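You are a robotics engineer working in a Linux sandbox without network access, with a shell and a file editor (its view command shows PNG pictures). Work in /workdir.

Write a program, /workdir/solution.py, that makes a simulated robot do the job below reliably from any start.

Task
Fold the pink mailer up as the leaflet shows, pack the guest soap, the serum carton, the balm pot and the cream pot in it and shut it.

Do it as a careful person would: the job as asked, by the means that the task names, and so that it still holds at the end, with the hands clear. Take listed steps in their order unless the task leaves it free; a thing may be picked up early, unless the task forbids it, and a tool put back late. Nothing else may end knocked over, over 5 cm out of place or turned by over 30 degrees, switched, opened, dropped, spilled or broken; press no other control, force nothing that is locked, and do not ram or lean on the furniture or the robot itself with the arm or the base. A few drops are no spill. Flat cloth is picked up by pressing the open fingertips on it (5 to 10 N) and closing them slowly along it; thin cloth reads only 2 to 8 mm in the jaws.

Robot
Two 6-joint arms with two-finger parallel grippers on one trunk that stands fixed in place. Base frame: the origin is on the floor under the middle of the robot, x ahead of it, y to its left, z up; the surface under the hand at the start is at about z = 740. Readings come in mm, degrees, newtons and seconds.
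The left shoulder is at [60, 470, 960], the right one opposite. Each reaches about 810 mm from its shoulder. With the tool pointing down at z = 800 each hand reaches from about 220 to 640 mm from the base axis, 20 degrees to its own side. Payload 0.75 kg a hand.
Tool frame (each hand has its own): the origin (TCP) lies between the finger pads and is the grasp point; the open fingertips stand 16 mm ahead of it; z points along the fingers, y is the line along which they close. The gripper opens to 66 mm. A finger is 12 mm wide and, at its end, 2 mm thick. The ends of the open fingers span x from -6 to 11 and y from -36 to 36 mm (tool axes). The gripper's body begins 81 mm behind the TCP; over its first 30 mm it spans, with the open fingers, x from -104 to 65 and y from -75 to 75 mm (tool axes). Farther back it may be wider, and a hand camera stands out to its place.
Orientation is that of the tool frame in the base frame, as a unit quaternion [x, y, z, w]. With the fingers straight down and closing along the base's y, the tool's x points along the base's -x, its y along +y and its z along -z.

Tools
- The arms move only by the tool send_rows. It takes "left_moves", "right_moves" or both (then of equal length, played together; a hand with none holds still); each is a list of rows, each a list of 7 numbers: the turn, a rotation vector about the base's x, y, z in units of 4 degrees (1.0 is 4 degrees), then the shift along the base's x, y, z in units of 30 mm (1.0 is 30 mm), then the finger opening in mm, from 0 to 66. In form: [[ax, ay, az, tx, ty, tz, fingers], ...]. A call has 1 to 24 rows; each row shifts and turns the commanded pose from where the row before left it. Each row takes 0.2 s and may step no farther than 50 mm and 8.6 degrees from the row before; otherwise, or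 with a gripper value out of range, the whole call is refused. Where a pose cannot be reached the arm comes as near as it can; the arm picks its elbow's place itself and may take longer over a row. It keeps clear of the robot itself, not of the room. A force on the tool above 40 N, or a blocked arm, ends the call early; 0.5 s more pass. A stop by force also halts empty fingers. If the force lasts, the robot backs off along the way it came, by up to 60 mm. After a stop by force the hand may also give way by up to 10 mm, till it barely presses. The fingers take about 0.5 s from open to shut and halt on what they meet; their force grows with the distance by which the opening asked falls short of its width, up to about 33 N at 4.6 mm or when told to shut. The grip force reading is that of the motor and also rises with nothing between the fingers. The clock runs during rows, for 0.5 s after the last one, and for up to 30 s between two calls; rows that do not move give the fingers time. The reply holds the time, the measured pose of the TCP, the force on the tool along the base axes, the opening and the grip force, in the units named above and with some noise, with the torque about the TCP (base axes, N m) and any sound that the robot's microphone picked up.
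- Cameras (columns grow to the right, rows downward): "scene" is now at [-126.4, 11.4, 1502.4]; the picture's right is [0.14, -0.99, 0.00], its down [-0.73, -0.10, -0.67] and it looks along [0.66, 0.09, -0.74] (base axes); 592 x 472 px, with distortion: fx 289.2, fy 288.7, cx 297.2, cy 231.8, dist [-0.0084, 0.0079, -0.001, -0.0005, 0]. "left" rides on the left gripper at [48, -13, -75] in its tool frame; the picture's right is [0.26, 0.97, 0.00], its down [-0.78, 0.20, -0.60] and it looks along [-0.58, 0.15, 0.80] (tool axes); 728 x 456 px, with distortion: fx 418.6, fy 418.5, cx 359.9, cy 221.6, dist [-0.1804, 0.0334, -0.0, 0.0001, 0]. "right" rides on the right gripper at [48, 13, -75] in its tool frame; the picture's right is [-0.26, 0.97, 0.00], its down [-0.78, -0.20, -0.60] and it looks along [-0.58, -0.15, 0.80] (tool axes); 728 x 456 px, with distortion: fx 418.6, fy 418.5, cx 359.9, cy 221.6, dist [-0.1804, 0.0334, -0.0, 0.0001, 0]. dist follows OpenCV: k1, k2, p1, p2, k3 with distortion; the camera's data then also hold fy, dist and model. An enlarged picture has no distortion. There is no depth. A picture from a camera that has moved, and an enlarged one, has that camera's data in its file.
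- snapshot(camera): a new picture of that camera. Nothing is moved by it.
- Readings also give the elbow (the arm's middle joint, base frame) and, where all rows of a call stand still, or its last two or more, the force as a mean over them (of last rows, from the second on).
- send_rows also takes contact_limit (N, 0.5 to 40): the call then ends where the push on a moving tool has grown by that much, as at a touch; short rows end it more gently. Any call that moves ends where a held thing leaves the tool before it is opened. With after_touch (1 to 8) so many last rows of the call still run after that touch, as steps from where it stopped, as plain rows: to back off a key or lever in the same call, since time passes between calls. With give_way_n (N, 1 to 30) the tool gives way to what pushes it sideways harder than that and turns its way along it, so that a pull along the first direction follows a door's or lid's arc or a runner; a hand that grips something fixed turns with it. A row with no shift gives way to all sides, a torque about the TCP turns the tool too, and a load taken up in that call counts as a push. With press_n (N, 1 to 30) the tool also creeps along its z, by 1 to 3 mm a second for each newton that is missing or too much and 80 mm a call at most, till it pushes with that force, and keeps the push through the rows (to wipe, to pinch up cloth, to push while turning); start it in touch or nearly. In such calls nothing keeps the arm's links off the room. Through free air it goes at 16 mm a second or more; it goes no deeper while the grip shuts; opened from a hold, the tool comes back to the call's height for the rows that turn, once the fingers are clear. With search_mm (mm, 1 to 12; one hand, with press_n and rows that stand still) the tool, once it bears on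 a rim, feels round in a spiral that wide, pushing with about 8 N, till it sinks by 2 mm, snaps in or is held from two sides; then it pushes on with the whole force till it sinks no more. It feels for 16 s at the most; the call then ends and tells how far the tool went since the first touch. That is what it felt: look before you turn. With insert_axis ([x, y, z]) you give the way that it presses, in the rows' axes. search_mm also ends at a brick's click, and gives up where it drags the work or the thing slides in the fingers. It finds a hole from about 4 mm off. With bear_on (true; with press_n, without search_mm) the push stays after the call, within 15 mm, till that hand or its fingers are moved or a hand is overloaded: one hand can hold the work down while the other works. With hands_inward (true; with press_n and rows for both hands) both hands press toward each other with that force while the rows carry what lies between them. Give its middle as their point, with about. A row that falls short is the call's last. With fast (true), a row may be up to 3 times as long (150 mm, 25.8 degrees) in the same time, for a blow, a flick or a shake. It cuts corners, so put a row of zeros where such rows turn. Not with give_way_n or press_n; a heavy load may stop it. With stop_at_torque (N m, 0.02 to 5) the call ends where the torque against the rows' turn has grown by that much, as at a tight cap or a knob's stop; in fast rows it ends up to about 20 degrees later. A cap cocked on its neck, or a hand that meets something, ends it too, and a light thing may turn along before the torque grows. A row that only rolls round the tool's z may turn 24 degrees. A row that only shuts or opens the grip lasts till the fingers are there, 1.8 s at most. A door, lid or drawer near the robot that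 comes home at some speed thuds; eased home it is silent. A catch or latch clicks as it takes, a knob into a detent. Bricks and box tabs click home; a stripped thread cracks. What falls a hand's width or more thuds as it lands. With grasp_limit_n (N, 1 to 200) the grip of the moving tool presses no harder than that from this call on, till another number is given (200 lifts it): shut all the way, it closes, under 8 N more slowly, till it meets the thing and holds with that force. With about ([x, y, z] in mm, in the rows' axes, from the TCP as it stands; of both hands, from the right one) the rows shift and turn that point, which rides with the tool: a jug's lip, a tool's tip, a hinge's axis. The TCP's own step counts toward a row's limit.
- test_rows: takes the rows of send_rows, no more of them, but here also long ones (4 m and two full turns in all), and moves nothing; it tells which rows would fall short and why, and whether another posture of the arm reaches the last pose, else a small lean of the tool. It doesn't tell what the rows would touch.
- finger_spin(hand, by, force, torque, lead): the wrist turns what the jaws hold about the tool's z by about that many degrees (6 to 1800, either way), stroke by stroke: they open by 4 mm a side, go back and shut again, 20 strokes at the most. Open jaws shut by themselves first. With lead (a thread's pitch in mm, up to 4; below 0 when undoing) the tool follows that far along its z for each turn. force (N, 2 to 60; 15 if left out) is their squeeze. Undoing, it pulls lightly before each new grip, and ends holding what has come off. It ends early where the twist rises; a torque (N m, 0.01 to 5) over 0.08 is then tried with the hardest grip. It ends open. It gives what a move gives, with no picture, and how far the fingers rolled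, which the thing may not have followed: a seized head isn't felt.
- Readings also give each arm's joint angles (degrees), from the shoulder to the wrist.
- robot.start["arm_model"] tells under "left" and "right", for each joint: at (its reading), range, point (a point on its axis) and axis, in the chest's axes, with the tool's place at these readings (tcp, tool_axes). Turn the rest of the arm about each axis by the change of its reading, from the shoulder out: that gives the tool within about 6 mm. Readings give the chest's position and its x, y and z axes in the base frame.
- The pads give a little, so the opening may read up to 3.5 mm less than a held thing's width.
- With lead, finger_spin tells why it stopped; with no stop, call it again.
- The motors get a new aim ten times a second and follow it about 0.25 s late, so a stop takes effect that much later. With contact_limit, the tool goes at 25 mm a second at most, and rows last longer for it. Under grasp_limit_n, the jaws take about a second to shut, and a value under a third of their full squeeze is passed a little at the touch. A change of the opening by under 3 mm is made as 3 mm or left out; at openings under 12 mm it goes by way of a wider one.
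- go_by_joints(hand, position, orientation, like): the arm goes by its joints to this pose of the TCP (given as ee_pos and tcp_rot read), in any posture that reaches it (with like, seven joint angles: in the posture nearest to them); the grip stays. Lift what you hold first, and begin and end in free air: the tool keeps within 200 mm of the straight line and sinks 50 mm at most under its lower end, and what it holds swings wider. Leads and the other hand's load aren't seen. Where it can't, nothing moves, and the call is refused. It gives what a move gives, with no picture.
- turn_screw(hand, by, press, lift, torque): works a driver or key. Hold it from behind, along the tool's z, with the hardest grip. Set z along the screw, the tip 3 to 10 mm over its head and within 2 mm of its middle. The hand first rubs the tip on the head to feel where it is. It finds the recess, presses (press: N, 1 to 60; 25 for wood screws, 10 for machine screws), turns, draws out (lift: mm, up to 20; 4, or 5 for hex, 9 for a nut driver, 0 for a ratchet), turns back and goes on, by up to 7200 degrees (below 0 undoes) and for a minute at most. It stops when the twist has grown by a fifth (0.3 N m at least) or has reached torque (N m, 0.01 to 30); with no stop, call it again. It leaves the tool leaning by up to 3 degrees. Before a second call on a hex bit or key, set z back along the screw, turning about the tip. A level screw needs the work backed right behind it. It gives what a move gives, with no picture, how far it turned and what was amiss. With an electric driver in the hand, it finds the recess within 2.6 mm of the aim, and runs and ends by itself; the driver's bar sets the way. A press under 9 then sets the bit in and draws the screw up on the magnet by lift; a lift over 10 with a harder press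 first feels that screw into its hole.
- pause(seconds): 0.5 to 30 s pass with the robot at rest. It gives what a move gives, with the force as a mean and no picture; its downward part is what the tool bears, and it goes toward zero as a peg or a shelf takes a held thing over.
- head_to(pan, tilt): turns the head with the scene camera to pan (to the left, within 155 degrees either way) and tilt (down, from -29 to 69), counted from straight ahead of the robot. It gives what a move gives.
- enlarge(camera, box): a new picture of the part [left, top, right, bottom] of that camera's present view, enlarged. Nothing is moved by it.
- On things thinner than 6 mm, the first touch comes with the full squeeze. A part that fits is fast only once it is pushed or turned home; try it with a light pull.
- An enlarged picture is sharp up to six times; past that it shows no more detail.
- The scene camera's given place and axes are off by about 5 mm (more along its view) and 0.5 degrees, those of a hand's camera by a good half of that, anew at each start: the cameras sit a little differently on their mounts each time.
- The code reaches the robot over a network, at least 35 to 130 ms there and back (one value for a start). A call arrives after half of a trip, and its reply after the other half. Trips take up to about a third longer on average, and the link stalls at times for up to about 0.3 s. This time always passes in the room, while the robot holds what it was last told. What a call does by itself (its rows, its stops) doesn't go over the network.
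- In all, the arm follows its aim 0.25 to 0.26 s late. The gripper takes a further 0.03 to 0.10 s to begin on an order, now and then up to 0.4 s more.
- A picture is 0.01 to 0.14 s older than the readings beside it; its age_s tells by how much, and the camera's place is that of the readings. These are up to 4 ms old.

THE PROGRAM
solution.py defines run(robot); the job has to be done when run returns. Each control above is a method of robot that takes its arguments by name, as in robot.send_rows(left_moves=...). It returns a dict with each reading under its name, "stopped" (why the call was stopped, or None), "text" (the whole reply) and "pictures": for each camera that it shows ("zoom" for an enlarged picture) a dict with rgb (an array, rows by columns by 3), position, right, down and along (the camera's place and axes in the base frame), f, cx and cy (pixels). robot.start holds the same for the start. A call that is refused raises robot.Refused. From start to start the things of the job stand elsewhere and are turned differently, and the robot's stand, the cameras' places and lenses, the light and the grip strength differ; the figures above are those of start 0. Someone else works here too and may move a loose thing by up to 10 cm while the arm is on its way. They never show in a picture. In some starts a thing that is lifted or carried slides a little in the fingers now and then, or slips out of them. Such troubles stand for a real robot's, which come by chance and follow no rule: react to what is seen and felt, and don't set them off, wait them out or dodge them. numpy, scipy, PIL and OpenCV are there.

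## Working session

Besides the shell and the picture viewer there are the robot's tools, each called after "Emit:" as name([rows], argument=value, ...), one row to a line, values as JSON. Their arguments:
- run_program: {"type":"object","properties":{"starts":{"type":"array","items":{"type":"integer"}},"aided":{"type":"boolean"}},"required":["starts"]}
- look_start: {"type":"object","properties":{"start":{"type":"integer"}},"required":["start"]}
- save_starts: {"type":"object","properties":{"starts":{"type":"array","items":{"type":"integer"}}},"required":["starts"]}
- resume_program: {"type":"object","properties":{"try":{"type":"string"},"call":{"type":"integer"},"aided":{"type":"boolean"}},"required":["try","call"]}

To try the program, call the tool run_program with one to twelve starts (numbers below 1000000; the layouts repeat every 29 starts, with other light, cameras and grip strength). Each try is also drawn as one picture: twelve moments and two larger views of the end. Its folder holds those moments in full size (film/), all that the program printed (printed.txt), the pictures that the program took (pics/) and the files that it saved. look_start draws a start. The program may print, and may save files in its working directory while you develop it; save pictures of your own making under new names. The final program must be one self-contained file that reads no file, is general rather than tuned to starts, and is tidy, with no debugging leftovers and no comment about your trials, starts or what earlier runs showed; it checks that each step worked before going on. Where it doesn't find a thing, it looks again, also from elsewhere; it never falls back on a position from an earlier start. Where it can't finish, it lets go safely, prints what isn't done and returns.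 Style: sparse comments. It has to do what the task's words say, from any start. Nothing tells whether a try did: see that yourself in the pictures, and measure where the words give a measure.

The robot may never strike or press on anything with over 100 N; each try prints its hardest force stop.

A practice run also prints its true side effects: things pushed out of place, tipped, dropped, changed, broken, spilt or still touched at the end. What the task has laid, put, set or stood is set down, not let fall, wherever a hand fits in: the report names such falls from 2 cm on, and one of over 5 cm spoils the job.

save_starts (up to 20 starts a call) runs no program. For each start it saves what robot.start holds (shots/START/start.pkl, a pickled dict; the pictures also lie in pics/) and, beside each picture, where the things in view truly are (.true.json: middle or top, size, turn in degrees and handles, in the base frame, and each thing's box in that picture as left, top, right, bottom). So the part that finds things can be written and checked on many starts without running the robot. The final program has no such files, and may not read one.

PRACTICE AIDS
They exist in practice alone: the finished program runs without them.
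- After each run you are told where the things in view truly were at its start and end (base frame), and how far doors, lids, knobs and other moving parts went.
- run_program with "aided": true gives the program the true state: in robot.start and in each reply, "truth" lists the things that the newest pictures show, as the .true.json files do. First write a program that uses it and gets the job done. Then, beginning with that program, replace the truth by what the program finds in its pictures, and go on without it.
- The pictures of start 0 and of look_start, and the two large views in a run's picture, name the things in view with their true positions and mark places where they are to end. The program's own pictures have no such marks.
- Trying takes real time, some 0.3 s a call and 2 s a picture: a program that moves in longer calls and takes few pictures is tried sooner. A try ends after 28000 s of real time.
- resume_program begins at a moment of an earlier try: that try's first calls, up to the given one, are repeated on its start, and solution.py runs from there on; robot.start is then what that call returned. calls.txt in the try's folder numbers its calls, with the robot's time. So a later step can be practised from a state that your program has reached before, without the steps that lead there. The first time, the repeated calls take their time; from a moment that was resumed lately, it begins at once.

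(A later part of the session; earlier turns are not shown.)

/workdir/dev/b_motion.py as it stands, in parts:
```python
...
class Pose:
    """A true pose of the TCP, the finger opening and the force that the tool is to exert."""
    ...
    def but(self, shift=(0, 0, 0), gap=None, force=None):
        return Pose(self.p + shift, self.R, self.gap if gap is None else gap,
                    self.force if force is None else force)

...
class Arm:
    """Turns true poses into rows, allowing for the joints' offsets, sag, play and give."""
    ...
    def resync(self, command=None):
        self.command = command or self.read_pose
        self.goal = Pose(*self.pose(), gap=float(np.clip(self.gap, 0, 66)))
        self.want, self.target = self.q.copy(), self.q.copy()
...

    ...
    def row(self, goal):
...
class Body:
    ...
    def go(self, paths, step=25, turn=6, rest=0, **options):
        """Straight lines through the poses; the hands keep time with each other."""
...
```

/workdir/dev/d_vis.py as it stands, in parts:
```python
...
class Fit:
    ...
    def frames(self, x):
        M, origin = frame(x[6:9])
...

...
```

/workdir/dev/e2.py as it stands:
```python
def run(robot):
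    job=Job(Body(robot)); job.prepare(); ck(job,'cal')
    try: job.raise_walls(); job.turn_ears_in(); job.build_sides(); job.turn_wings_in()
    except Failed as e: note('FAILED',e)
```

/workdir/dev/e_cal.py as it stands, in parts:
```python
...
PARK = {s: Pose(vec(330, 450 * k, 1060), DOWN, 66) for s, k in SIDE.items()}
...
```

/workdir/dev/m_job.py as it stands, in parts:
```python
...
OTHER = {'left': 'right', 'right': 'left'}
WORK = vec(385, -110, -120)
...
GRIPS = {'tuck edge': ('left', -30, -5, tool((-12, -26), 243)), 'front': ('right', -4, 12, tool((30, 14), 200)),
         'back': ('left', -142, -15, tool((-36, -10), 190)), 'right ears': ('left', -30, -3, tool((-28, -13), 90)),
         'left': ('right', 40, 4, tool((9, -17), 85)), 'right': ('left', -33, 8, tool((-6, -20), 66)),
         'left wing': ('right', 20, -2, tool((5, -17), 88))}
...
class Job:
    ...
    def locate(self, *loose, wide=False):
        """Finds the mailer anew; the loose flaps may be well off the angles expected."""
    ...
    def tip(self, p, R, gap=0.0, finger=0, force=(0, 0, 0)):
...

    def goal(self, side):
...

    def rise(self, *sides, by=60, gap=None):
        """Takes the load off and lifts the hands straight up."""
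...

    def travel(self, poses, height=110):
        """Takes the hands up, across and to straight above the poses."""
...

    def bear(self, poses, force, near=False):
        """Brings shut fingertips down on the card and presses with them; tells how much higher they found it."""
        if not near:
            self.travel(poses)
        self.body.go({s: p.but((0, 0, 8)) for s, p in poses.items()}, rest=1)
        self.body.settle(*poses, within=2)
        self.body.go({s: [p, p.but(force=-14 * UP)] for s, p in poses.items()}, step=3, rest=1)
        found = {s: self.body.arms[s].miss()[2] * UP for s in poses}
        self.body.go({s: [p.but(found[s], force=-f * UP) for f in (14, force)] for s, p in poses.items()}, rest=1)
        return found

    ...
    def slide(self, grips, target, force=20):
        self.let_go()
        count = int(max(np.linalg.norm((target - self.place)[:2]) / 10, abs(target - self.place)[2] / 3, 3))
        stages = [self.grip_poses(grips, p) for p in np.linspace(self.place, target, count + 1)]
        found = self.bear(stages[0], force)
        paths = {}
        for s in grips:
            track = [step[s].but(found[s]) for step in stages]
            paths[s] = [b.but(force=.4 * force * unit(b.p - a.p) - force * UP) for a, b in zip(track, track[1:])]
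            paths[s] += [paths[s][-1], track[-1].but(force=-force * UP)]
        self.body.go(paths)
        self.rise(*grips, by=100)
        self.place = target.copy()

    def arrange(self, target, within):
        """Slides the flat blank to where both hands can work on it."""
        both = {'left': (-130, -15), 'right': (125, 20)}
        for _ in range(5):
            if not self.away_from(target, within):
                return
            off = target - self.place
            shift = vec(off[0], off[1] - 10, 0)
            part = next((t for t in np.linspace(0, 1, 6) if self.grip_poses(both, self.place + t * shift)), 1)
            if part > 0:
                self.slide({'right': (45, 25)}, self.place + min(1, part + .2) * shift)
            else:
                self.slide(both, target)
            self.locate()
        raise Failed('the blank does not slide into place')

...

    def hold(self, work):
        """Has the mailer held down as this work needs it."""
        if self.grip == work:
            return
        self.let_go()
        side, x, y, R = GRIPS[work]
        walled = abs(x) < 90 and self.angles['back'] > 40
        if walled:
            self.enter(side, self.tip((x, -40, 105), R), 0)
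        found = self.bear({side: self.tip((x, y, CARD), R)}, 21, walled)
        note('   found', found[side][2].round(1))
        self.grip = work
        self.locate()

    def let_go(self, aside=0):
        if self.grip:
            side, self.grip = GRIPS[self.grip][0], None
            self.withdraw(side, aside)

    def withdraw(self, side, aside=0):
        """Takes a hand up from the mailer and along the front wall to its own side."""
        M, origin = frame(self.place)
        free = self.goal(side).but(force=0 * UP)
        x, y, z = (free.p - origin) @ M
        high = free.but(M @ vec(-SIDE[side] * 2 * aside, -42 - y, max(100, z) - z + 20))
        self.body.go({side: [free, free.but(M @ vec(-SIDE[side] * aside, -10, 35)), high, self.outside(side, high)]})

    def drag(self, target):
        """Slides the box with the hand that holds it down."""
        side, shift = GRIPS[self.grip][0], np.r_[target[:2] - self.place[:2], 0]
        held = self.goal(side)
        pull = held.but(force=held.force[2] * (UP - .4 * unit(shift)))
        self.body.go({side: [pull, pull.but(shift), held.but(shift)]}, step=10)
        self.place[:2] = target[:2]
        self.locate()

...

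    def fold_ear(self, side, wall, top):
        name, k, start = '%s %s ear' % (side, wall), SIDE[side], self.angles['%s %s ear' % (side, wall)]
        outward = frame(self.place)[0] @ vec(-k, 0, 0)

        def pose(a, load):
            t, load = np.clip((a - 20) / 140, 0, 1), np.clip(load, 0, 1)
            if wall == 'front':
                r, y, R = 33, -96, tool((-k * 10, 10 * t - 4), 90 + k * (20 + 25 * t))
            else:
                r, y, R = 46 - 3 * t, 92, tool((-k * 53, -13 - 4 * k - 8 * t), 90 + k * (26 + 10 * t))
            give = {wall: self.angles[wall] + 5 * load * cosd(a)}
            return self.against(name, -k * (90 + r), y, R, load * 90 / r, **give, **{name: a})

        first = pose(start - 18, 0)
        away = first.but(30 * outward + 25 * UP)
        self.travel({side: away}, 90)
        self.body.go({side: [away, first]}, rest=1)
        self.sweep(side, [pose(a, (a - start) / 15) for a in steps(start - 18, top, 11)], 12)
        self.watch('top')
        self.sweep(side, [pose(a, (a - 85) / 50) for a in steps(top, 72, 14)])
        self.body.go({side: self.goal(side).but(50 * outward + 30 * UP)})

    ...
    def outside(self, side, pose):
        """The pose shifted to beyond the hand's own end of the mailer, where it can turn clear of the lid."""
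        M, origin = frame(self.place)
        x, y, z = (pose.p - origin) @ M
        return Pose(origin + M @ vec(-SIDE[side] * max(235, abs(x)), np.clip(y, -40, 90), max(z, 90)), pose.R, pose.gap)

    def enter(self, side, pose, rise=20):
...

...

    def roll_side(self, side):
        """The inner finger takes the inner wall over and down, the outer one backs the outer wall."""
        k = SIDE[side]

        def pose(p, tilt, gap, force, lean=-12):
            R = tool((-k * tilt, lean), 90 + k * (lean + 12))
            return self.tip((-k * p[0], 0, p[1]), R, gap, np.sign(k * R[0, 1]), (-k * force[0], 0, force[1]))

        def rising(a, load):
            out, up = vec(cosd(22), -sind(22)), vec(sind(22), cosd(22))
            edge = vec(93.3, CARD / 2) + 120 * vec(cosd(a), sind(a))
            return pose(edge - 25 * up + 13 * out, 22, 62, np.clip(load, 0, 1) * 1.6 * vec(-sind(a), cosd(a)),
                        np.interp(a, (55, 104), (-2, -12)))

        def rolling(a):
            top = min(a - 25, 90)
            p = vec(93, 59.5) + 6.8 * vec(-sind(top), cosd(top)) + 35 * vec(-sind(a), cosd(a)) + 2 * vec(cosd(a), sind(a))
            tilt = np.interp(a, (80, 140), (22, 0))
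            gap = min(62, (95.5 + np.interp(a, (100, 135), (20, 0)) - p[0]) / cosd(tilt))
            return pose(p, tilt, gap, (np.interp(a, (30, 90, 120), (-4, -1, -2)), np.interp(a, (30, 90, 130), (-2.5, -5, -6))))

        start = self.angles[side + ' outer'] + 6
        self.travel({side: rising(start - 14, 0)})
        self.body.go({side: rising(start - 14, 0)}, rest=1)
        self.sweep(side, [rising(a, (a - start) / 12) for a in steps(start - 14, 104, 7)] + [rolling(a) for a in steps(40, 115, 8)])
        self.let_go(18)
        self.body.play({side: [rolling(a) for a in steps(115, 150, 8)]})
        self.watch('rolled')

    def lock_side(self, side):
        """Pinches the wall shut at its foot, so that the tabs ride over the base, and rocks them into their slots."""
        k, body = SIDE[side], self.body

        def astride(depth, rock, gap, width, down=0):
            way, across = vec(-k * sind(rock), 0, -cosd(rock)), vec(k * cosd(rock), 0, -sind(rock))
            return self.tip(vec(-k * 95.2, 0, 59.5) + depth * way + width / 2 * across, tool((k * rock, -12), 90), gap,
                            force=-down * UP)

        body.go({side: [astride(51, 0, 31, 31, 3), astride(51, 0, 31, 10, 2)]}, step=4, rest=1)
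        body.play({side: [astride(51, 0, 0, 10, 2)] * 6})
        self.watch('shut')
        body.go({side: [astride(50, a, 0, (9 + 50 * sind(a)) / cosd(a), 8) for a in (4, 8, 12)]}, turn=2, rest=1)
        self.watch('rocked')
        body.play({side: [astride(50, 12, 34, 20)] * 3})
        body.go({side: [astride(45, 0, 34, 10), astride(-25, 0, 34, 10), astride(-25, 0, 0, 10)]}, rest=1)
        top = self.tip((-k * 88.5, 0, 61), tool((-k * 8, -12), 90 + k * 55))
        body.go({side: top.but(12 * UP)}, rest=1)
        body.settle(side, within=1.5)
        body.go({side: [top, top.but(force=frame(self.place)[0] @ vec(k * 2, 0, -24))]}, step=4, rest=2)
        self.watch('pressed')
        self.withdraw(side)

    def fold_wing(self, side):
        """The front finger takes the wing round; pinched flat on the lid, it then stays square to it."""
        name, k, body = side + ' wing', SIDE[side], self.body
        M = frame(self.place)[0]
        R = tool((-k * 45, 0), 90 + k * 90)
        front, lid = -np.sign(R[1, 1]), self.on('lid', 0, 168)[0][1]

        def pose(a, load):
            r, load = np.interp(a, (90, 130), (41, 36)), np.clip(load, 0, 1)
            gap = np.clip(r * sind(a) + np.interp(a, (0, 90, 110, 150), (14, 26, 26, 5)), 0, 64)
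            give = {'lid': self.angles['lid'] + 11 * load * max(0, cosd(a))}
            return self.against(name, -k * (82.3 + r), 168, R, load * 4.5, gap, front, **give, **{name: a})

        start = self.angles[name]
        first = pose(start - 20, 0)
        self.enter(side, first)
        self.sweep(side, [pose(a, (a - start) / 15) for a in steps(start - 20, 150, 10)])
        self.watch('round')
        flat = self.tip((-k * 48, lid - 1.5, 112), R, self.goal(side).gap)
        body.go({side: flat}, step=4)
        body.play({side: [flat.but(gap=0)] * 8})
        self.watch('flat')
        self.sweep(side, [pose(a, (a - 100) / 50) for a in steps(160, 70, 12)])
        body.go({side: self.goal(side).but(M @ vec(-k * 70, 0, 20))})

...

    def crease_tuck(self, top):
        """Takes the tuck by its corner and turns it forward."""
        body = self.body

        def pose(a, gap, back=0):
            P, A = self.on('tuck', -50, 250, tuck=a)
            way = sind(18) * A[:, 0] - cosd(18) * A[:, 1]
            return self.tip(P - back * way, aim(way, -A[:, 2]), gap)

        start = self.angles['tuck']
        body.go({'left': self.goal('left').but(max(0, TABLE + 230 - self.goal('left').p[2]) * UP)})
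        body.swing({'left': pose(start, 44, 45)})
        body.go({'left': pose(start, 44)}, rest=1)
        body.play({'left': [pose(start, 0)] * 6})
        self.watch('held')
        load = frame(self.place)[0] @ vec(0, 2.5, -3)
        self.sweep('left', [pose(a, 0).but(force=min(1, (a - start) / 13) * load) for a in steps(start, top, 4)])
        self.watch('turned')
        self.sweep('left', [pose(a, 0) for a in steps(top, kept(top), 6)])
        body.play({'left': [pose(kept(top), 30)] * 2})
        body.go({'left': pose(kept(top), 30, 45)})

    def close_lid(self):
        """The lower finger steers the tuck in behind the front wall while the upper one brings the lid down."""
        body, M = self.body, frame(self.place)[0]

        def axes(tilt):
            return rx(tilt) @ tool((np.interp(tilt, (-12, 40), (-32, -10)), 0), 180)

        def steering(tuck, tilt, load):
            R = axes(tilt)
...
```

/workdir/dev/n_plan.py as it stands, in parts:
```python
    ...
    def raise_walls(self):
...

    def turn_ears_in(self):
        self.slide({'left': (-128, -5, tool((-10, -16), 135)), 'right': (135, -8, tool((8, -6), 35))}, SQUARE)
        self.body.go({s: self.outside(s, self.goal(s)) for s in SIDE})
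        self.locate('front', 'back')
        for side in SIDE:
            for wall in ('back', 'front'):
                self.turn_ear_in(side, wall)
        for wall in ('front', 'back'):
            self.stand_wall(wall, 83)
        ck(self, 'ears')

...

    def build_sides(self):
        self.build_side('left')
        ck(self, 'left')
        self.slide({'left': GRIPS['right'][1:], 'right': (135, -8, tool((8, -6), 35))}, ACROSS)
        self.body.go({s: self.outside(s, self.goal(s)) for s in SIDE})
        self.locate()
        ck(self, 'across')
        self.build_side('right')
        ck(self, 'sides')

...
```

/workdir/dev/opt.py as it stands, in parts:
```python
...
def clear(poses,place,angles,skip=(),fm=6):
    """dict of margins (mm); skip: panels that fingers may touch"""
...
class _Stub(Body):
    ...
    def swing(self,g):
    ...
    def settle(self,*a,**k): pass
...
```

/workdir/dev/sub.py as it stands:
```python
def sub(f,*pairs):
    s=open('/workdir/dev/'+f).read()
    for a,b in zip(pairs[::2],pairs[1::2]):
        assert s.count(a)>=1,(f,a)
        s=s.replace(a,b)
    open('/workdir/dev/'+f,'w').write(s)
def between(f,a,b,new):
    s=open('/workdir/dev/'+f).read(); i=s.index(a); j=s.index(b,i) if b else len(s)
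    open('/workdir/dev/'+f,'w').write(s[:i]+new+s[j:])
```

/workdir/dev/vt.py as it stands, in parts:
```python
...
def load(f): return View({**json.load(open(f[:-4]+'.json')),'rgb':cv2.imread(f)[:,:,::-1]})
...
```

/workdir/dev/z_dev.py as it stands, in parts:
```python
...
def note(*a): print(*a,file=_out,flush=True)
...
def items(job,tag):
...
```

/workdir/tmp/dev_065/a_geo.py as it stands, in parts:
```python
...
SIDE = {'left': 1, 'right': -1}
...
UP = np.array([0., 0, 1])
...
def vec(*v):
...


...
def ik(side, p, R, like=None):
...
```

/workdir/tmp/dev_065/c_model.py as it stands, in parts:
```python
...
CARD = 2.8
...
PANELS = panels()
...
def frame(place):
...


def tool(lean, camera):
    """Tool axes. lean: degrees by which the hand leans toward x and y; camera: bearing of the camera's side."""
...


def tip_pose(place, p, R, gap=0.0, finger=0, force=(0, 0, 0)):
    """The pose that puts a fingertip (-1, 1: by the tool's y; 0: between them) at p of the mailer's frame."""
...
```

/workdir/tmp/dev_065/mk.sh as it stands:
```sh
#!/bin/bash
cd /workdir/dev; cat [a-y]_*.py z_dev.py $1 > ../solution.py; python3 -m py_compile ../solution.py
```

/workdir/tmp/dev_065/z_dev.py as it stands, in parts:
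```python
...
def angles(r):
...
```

```bash
cd /workdir/dev && cat > dry.py <<'E'
# offline: plays the plan with an ideal robot; reports low margins by step.  python3 dry.py 'job.raise_walls();...' [limit]
from opt import *
import sys, traceback
S={}; J=[]; LIM=float(sys.argv[2]) if len(sys.argv)>2 else 8
def stack(): 
    f=sys._getframe(); n=[]
    while f: n.append(f.f_code.co_name); f=f.f_back
    return n
CONTACT={'flick','sweep','scoop','bear','slide','drag','roll_side','lock_side','fold_wing','crease_tuck','close_lid','back_up','fold_ear','stand','put','take'}
def play(self,tracks,**o):
    st=stack(); job=J[0]; who=[n for n in st if n in Job.__dict__ and n not in('sweep','insist','expect')]
    free=bool({'swing','enter','travel'}&set(st)) and 'slide' not in st or who[0] in('turn_ears_in','build_sides')
    for i in range(max(len(t) for t in tracks.values())):
        for s,t in tracks.items(): a=self.arms[s]; g=t[min(i,len(t)-1)]; a.row(g); a.q=a.target.copy(); a.gap=g.gap; job.angles.update(getattr(g,'fold',{}))
        if i%2: continue
        holder=GRIPS[job.grip][0] if job.grip else None
        for k,v in clear({s:a.goal for s,a in self.arms.items()},job.place,job.angles,[h+':'+n for n in PANELS for h in 'lr' if not free or holder and h==holder[0]],0).items():
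            if ('slide' in st or 'drag' in st) and '/' in k and self.arms[list(tracks)[0]].goal.force[2]<-5: continue
            if (k=='hands' or k[0] in [s[0] for s in tracks]) and (k not in S or v<S[k][0]): S[k]=(v,who[0])
def report(self,*a,**k):
    who=[n for n in stack() if n in Job.__dict__ or n[:4] in('flic','fold','atte','rais')]
    low=sorted((v,k,w) for k,(v,w) in S.items() if v<LIM)[:6]
    if low: print('/'.join(w for w in who[:3] if w not in('expect','insist')),self.grip,'|',*[f'{k}={v:.0f}@{w}' for v,k,w in low])
    S.clear()
Body.play=play; Arm.learn=Body.settle=lambda *a,**k:None; Job.locate=report; Job.watch=lambda *a:None; Body.call=lambda *a,**k:{}; Arm.miss=lambda s:np.zeros(3)
_lf,_ag=Job.lifter,Job.against
def lf(self,panel,*a,**k):
    at=_lf(self,panel,*a,**k)
    def f(angle,*a,**k):
        p=at(angle,*a,**k)
        if 'lift' in k: p.fold={panel:angle}
        return p
    return f
def ag(self,panel,x,y,R,force,*a,**k):
    p=_ag(self,panel,x,y,R,force,*a,**k)
    if force>0: p.fold={n:v for n,v in k.items() if n in PANELS}
    return p
Job.lifter,Job.against=lf,ag
body=Body.__new__(Body); body.arms={}; body.reply={'text':''}; body.heard=0
for s in SIDE:
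    a=Arm.__new__(Arm); a.side=s; a.offset,a.base,a.mount=np.zeros(6),np.zeros(3),np.zeros(6); a.q=ik(s,PARK[s].p,PARK[s].R); a.gap=66; a.read_pose=(PARK[s].p,PARK[s].R); a.resync(); body.arms[s]=a
job=Job(body); job.place=WORK.copy(); J.append(job); Job.recover=lambda s:traceback.print_exc(limit=-3)
try: exec(sys.argv[1])
except Failed as e: print('FAILED',e,[f'{f.name}:{f.lineno}' for f in traceback.extract_tb(e.__traceback__)][1:])
report(job)
E
export OMP_NUM_THREADS=1; time python3 dry.py 'job.raise_walls(); job.turn_ears_in(); job.build_sides(); job.turn_wings_in()' 10
```

```text
fold_front front | hands=8@fold_front
fold_back back | r.rail/lid=-1@fold_back rslack=4@fold_back r.rail/tuck=5@fold_back l.d405/left wing=8@fold_back
turn_ears_in None | r.rail/right wing=-1@rise r.d405/tuck=5@travel r.d405/lid=7@travel
attempt left | l.f+/left wing=1@travel l.f-/left wing=10@travel
attempt left | hands=7@fold_ear
hold/attempt right ears | l.rail/left front ear=3@bear
attempt right ears | r.rail/tuck=-1@stand l.cube/left wing=2@stand l.cube/lid=2@stand l.rail/left front ear=3@stand
attempt right ears | l.rail/left front ear=3@fold_ear r.rail/right wing=7@fold_ear l.cube/left wing=8@fold_ear l.cube/lid=8@fold_ear
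attempt right ears | l.rail/left front ear=1@fold_ear rplate=9@fold_ear
attempt right ears | l.rail/left front ear=3@stand r.f-/front=4@enter r.f-/right front ear=6@enter l.rail/front=8@stand hands=9@enter
attempt right ears | r.rail/tuck=-1@stand l.cube/left wing=2@stand l.cube/lid=2@stand l.rail/left front ear=5@stand
hold/flick left | l.rail/left front ear=5@withdraw
raise_outer left | hands=-6@raise_side
build_side/build_sides None | l.rail/left inner=4@lock_side l.rail/lid=7@lock_side l.rail/tuck=7@lock_side l.rail/left wing=7@lock_side lslack=8@lock_side
FAILED the left arm cannot reach [446. 162. 858.] ['<module>:1', 'build_sides:1479', 'go:286', 'play:14', 'row:198', 'joints:191']
 None | l.cube/left wing=-1@rise r.rail/lid=-1@rise r.rail/tuck=-1@rise lslack=2@build_sides r.rail/right wing=3@bear
real	0m4.300s
user	0m4.187s
sys	0m0.036s
```

```bash
cd /workdir/dev && python3 - <<'E'
from sub import *
between('m_job.py',"    def hold(self","    def drag",'''    def hold(self, work):
        """Has the mailer held down as this work needs it."""
        if self.grip != work:
            self.let_go()
            side, x, y, R = GRIPS[work]
            found = self.bear({side: self.tip((x, y, CARD), R)}, 21)
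            note('   found', found[side][2].round(1))
            self.grip = work
            self.locate()

    def let_go(self, aside=0):
        if self.grip:
            side, self.grip = GRIPS[self.grip][0], None
            self.withdraw(side, aside=aside)

    def station(self, side):
        return self.tip((-SIDE[side] * 205, -45, 115), tool((-SIDE[side] * 6, -10), 90 + SIDE[side] * 25))

    def overhead(self, pose):
        """The pose lifted to above the front wall, well clear of the lid."""
        M, origin = frame(self.place)
        x, y, z = (pose.p - origin) @ M
        return pose.but(M @ vec(0, min(-45 - y, 0), max(122 - z, 25)), force=0 * UP)

    def withdraw(self, *sides, aside=0):
        """Takes hands up from the mailer and along the front wall to their own sides."""
        M, free = frame(self.place)[0], {s: self.goal(s).but(force=0 * UP) for s in sides}
        self.body.go({s: [p, p.but(M @ vec(-SIDE[s] * aside, -10, 35)), self.overhead(p).but(M @ vec(-SIDE[s] * 2 * aside, 0, 0))]
                      for s, p in free.items()})
        self.body.swing({s: self.station(s) for s in sides})

''')
between('m_job.py',"    def bear(self","        self.body.settle(*poses",'''    def bear(self, poses, force):
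        """Brings shut fingertips down on the card and presses with them; tells how much higher they found it."""
        if self.angles['back'] > 40:
            for side, pose in poses.items():
                self.body.go({side: self.outside(side, self.goal(side))})
                self.body.swing({side: self.station(side)})
            self.body.swing({s: self.overhead(p) for s, p in poses.items()})
        else:
            self.travel(poses)
        self.body.go({s: p.but((0, 0, 8)) for s, p in poses.items()}, rest=1)
''')
sub('m_job.py',"        self.rise(*grips, by=100)\n        self.place = target.copy()\n","        self.place = target.copy()\n        self.withdraw(*grips)\n        self.locate()\n",
 "                self.slide(both, target)\n            self.locate()\n","                self.slide(both, target)\n",
 "max(235, abs(x))","max(235 if y > -30 else 200, abs(x))",
 "np.clip(y, -40, 90)","np.clip(y, -50, 90)",
 '''        first = pose(start - 18, 0)
        away = first.but(30 * outward + 25 * UP)
        self.travel({side: away}, 90)
        self.body.go({side: [away, first]}, rest=1)
''','''        self.enter(side, pose(start - 18, 0), 25)
''')
sub('n_plan.py',"        self.body.go({s: self.outside(s, self.goal(s)) for s in SIDE})\n        self.locate('front', 'back')\n","",
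 "        self.body.go({s: self.outside(s, self.goal(s)) for s in SIDE})\n        self.locate()\n","")
E
export OMP_NUM_THREADS=1; time python3 dry.py 'job.raise_walls(); job.turn_ears_in(); job.build_sides(); job.turn_wings_in()' 10
```

```text
fold_front front | hands=8@fold_front
fold_back back | r.rail/lid=-1@fold_back rslack=4@fold_back r.rail/tuck=5@fold_back l.d405/left wing=8@fold_back
slide/turn_ears_in None | r.rail/right wing=8@bear
attempt left | l.f-/left back ear=5@enter
attempt left | l.f-/left front ear=5@enter hands=7@fold_ear
hold/attempt right ears | l.rail/left front ear=3@bear
attempt right ears | r.rail/tuck=-1@stand l.cube/left wing=2@stand l.cube/lid=2@stand l.rail/left front ear=3@stand
attempt right ears | l.rail/left front ear=3@fold_ear r.f+/right back ear=6@enter r.rail/right wing=7@fold_ear l.cube/left wing=8@fold_ear l.cube/lid=8@fold_ear
attempt right ears | l.rail/left front ear=1@fold_ear r.f+/right front ear=6@enter r.f-/front=7@enter rplate=9@enter r.f-/right front ear=9@enter
attempt right ears | l.rail/left front ear=3@stand r.f-/front=4@enter r.f-/right front ear=6@enter l.rail/front=8@stand hands=9@enter
attempt right ears | r.rail/tuck=-1@stand l.cube/left wing=2@stand l.cube/lid=2@stand l.rail/left front ear=5@stand
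hold/flick left | l.rail/left front ear=5@withdraw
raise_outer left | hands=-6@raise_side
build_side/build_sides None | l.rail/left inner=4@lock_side l.rail/lid=7@lock_side l.rail/tuck=7@lock_side l.rail/left wing=7@lock_side lslack=8@lock_side
slide/build_sides None | r.rail/right wing=3@withdraw
raise_outer right | hands=9@raise_side
build_side/build_sides None | hands=3@roll_side r.rail/right inner=4@lock_side r.rail/lid=7@lock_side r.rail/tuck=7@lock_side r.rail/right wing=7@lock_side
attempt right | l.cube/lid=6@fold_wing r.f+/right wing=10@enter
attempt left wing | r.motor/right wing=9@fold_wing l.f-/left wing=10@enter
real	0m6.601s
user	0m6.497s
sys	0m0.056s
```

```bash
cd /workdir/dev && python3 - <<'E'
from sub import *
sub('dry.py',"        holder=GRIPS[job.grip][0] if job.grip else None\n","        holder=GRIPS[job.grip][0] if job.grip else None; FR.append((job.grip,who[0],{s:a.goal for s,a in self.arms.items()},job.place.copy(),dict(job.angles)))\n","S={}; J=[];","S={}; J=[]; FR=[];","report(job)\n","report(job)\nimport pickle; pickle.dump([(g,w,{s:p.__dict__ for s,p in P.items()},pl,A) for g,w,P,pl,A in FR],open('/workdir/tmp/frames.pkl','wb'))\n")
E
cat > og.py <<'E'
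# optimise a holding grip against the recorded frames
from opt import *
import pickle,sys,multiprocessing as mp
FR=pickle.load(open('/workdir/tmp/frames.pkl','rb')); name=sys.argv[1]; side=GRIPS[name][0]; w=OTHER[side]
fr=[(Pose(**P[w]),pl,A,who) for g,who,P,pl,A in FR if g==name and who not in('drag',)]
def ev(x,fr):
    S={}
    for p,pl,A,who in fr:
        h=tip_pose(pl,(x[0],x[1],CARD),tool(x[2:4],x[4]))
        for k,v in clear({side:h,w:p},pl,A,[w[0]+':'+n for n in PANELS],0).items():
            if (k=='hands' or k[0]==side[0]) and (k not in S or v<S[k][0]): S[k]=(v,who)
    return sorted((v,k,who) for k,(v,who) in S.items())
near=sorted(fr,key=lambda f:np.linalg.norm((f[0].p-frame(f[1])[1])*(1,1,.5)))
use=near[:len(near)//2:max(1,len(near)//40)]+fr[::max(1,len(fr)//14)]
def cost(x):
    r=ev(x,use); return -min(r[0][0],18)-.1*min(r[2][0],25)+.03*np.hypot(x[2],x[3])+.02*abs(x[0])
print(len(fr),len(use))
if __name__=='__main__':
    with mp.Pool() as pool: r=differential_evolution(cost,eval(sys.argv[2]),maxiter=16,popsize=6,seed=0,polish=False,workers=pool.map,updating='deferred',tol=0)
    print(name,r.x.round(0),*[f'{k}={v:.0f}@{w}' for v,k,w in ev(r.x,fr)[:6]])
E
export OMP_NUM_THREADS=1; python3 dry.py 'job.raise_walls(); job.turn_ears_in(); job.build_sides(); job.turn_wings_in()' -9
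time python3 og.py 'right ears' '[(-50,10),(-25,20),(-35,0),(-25,0),(70,150)]'; python3 og.py 'left' '[(20,62),(-25,25),(0,30),(-25,0),(30,110)]';  python3 og.py 'right' '[(-62,-15),(-25,25),(-25,5),(-28,0),(60,130)]'
```

```text
Traceback (most recent call last):
  File "/workdir/dev/og.py", line 5, in <module>
    fr=[(Pose(**P[w]),pl,A,who) for g,who,P,pl,A in FR if g==name and who not in('drag',)]
         ~~~~^^^^^^^^
TypeError: Pose.__init__() got an unexpected keyword argument 'fold'

real	0m0.361s
user	0m0.316s
sys	0m0.044s
Traceback (most recent call last):
  File "/workdir/dev/og.py", line 5, in <module>
    fr=[(Pose(**P[w]),pl,A,who) for g,who,P,pl,A in FR if g==name and who not in('drag',)]
         ~~~~^^^^^^^^
TypeError: Pose.__init__() got an unexpected keyword argument 'fold'
Traceback (most recent call last):
  File "/workdir/dev/og.py", line 5, in <module>
    fr=[(Pose(**P[w]),pl,A,who) for g,who,P,pl,A in FR if g==name and who not in('drag',)]
         ~~~~^^^^^^^^
TypeError: Pose.__init__() got an unexpected keyword argument 'fold'
```

```bash
cd /workdir/dev && sed -i "s/Pose(\*\*P\[w\])/Pose(P[w]['p'],P[w]['R'],P[w]['gap'])/" og.py; export OMP_NUM_THREADS=1
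time python3 og.py 'right ears' '[(-50,10),(-25,20),(-35,0),(-25,0),(70,150)]'; python3 og.py 'left' '[(20,62),(-25,25),(0,30),(-25,0),(30,110)]';  python3 og.py 'right' '[(-62,-15),(-25,25),(-25,5),(-28,0),(60,130)]'
```

```text
153 42
right ears [-46.  13. -12. -20. 119.] l.rail/left front ear=3@fold_ear l.f-/front=5@stand l.f-/left back ear=5@fold_ear l.rail/lid=6@stand l.rail/front=6@enter l.cube/left wing=6@stand
147 40
left [ 43.  11.   5. -22. 100.] r.f-/front=8@fold_ear hands=8@fold_ear r.f+/right front ear=11@travel r.cube/lid=15@fold_ear r.rail/left inner=16@raise_side r.d405/front=16@fold_ear
88 37
right [-34.  11. -10. -23.  74.] hands=8@roll_side l.f-/left inner=8@travel l.f-/left top=9@travel l.cube/lid=10@fold_wing l.f+/front=10@travel l.f-/left front ear=12@travel
real	1m3.473s
user	1m57.153s
sys	0m0.132s
```

```bash
cd /workdir/dev && python3 - <<'E'
from sub import *
sub('m_job.py',"'left': ('right', 40, 4, tool((9, -17), 85)), 'right': ('left', -33, 8, tool((-6, -20), 66)),","'left': ('right', 43, 11, tool((5, -22), 100)), 'right': ('left', -34, 11, tool((-10, -23), 74)),")
sub('n_plan.py',"(135, -8, tool((8, -6), 35))","(140, -14, tool((12, -12), 45))")
E
export OMP_NUM_THREADS=1; python3 dry.py 'job.raise_walls(); job.turn_ears_in(); job.build_sides(); job.turn_wings_in()' 7; ./mk.sh e2.py
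```

```text
fold_back back | r.rail/lid=-1@fold_back rslack=4@fold_back r.rail/tuck=5@fold_back
attempt left | l.f-/left back ear=5@enter
attempt left | l.f-/left front ear=5@enter
hold/attempt right ears | l.rail/left front ear=3@bear
attempt right ears | r.rail/tuck=-1@stand l.cube/left wing=2@stand l.cube/lid=2@stand l.rail/left front ear=3@stand
attempt right ears | l.rail/left front ear=3@fold_ear r.f+/right back ear=6@enter
attempt right ears | l.rail/left front ear=1@fold_ear r.f+/right front ear=6@enter
attempt right ears | l.rail/left front ear=3@stand r.f-/front=4@enter r.f-/right front ear=6@enter
attempt right ears | r.rail/tuck=-1@stand l.cube/left wing=2@stand l.cube/lid=2@stand l.rail/left front ear=5@stand
hold/flick left | l.rail/left front ear=5@withdraw
build_side/build_sides None | l.rail/left inner=4@lock_side l.rail/lid=7@lock_side l.rail/tuck=7@lock_side l.rail/left wing=7@lock_side
build_side/build_sides None | r.rail/right inner=4@lock_side r.rail/lid=7@lock_side r.rail/tuck=7@lock_side r.rail/right wing=7@lock_side
```

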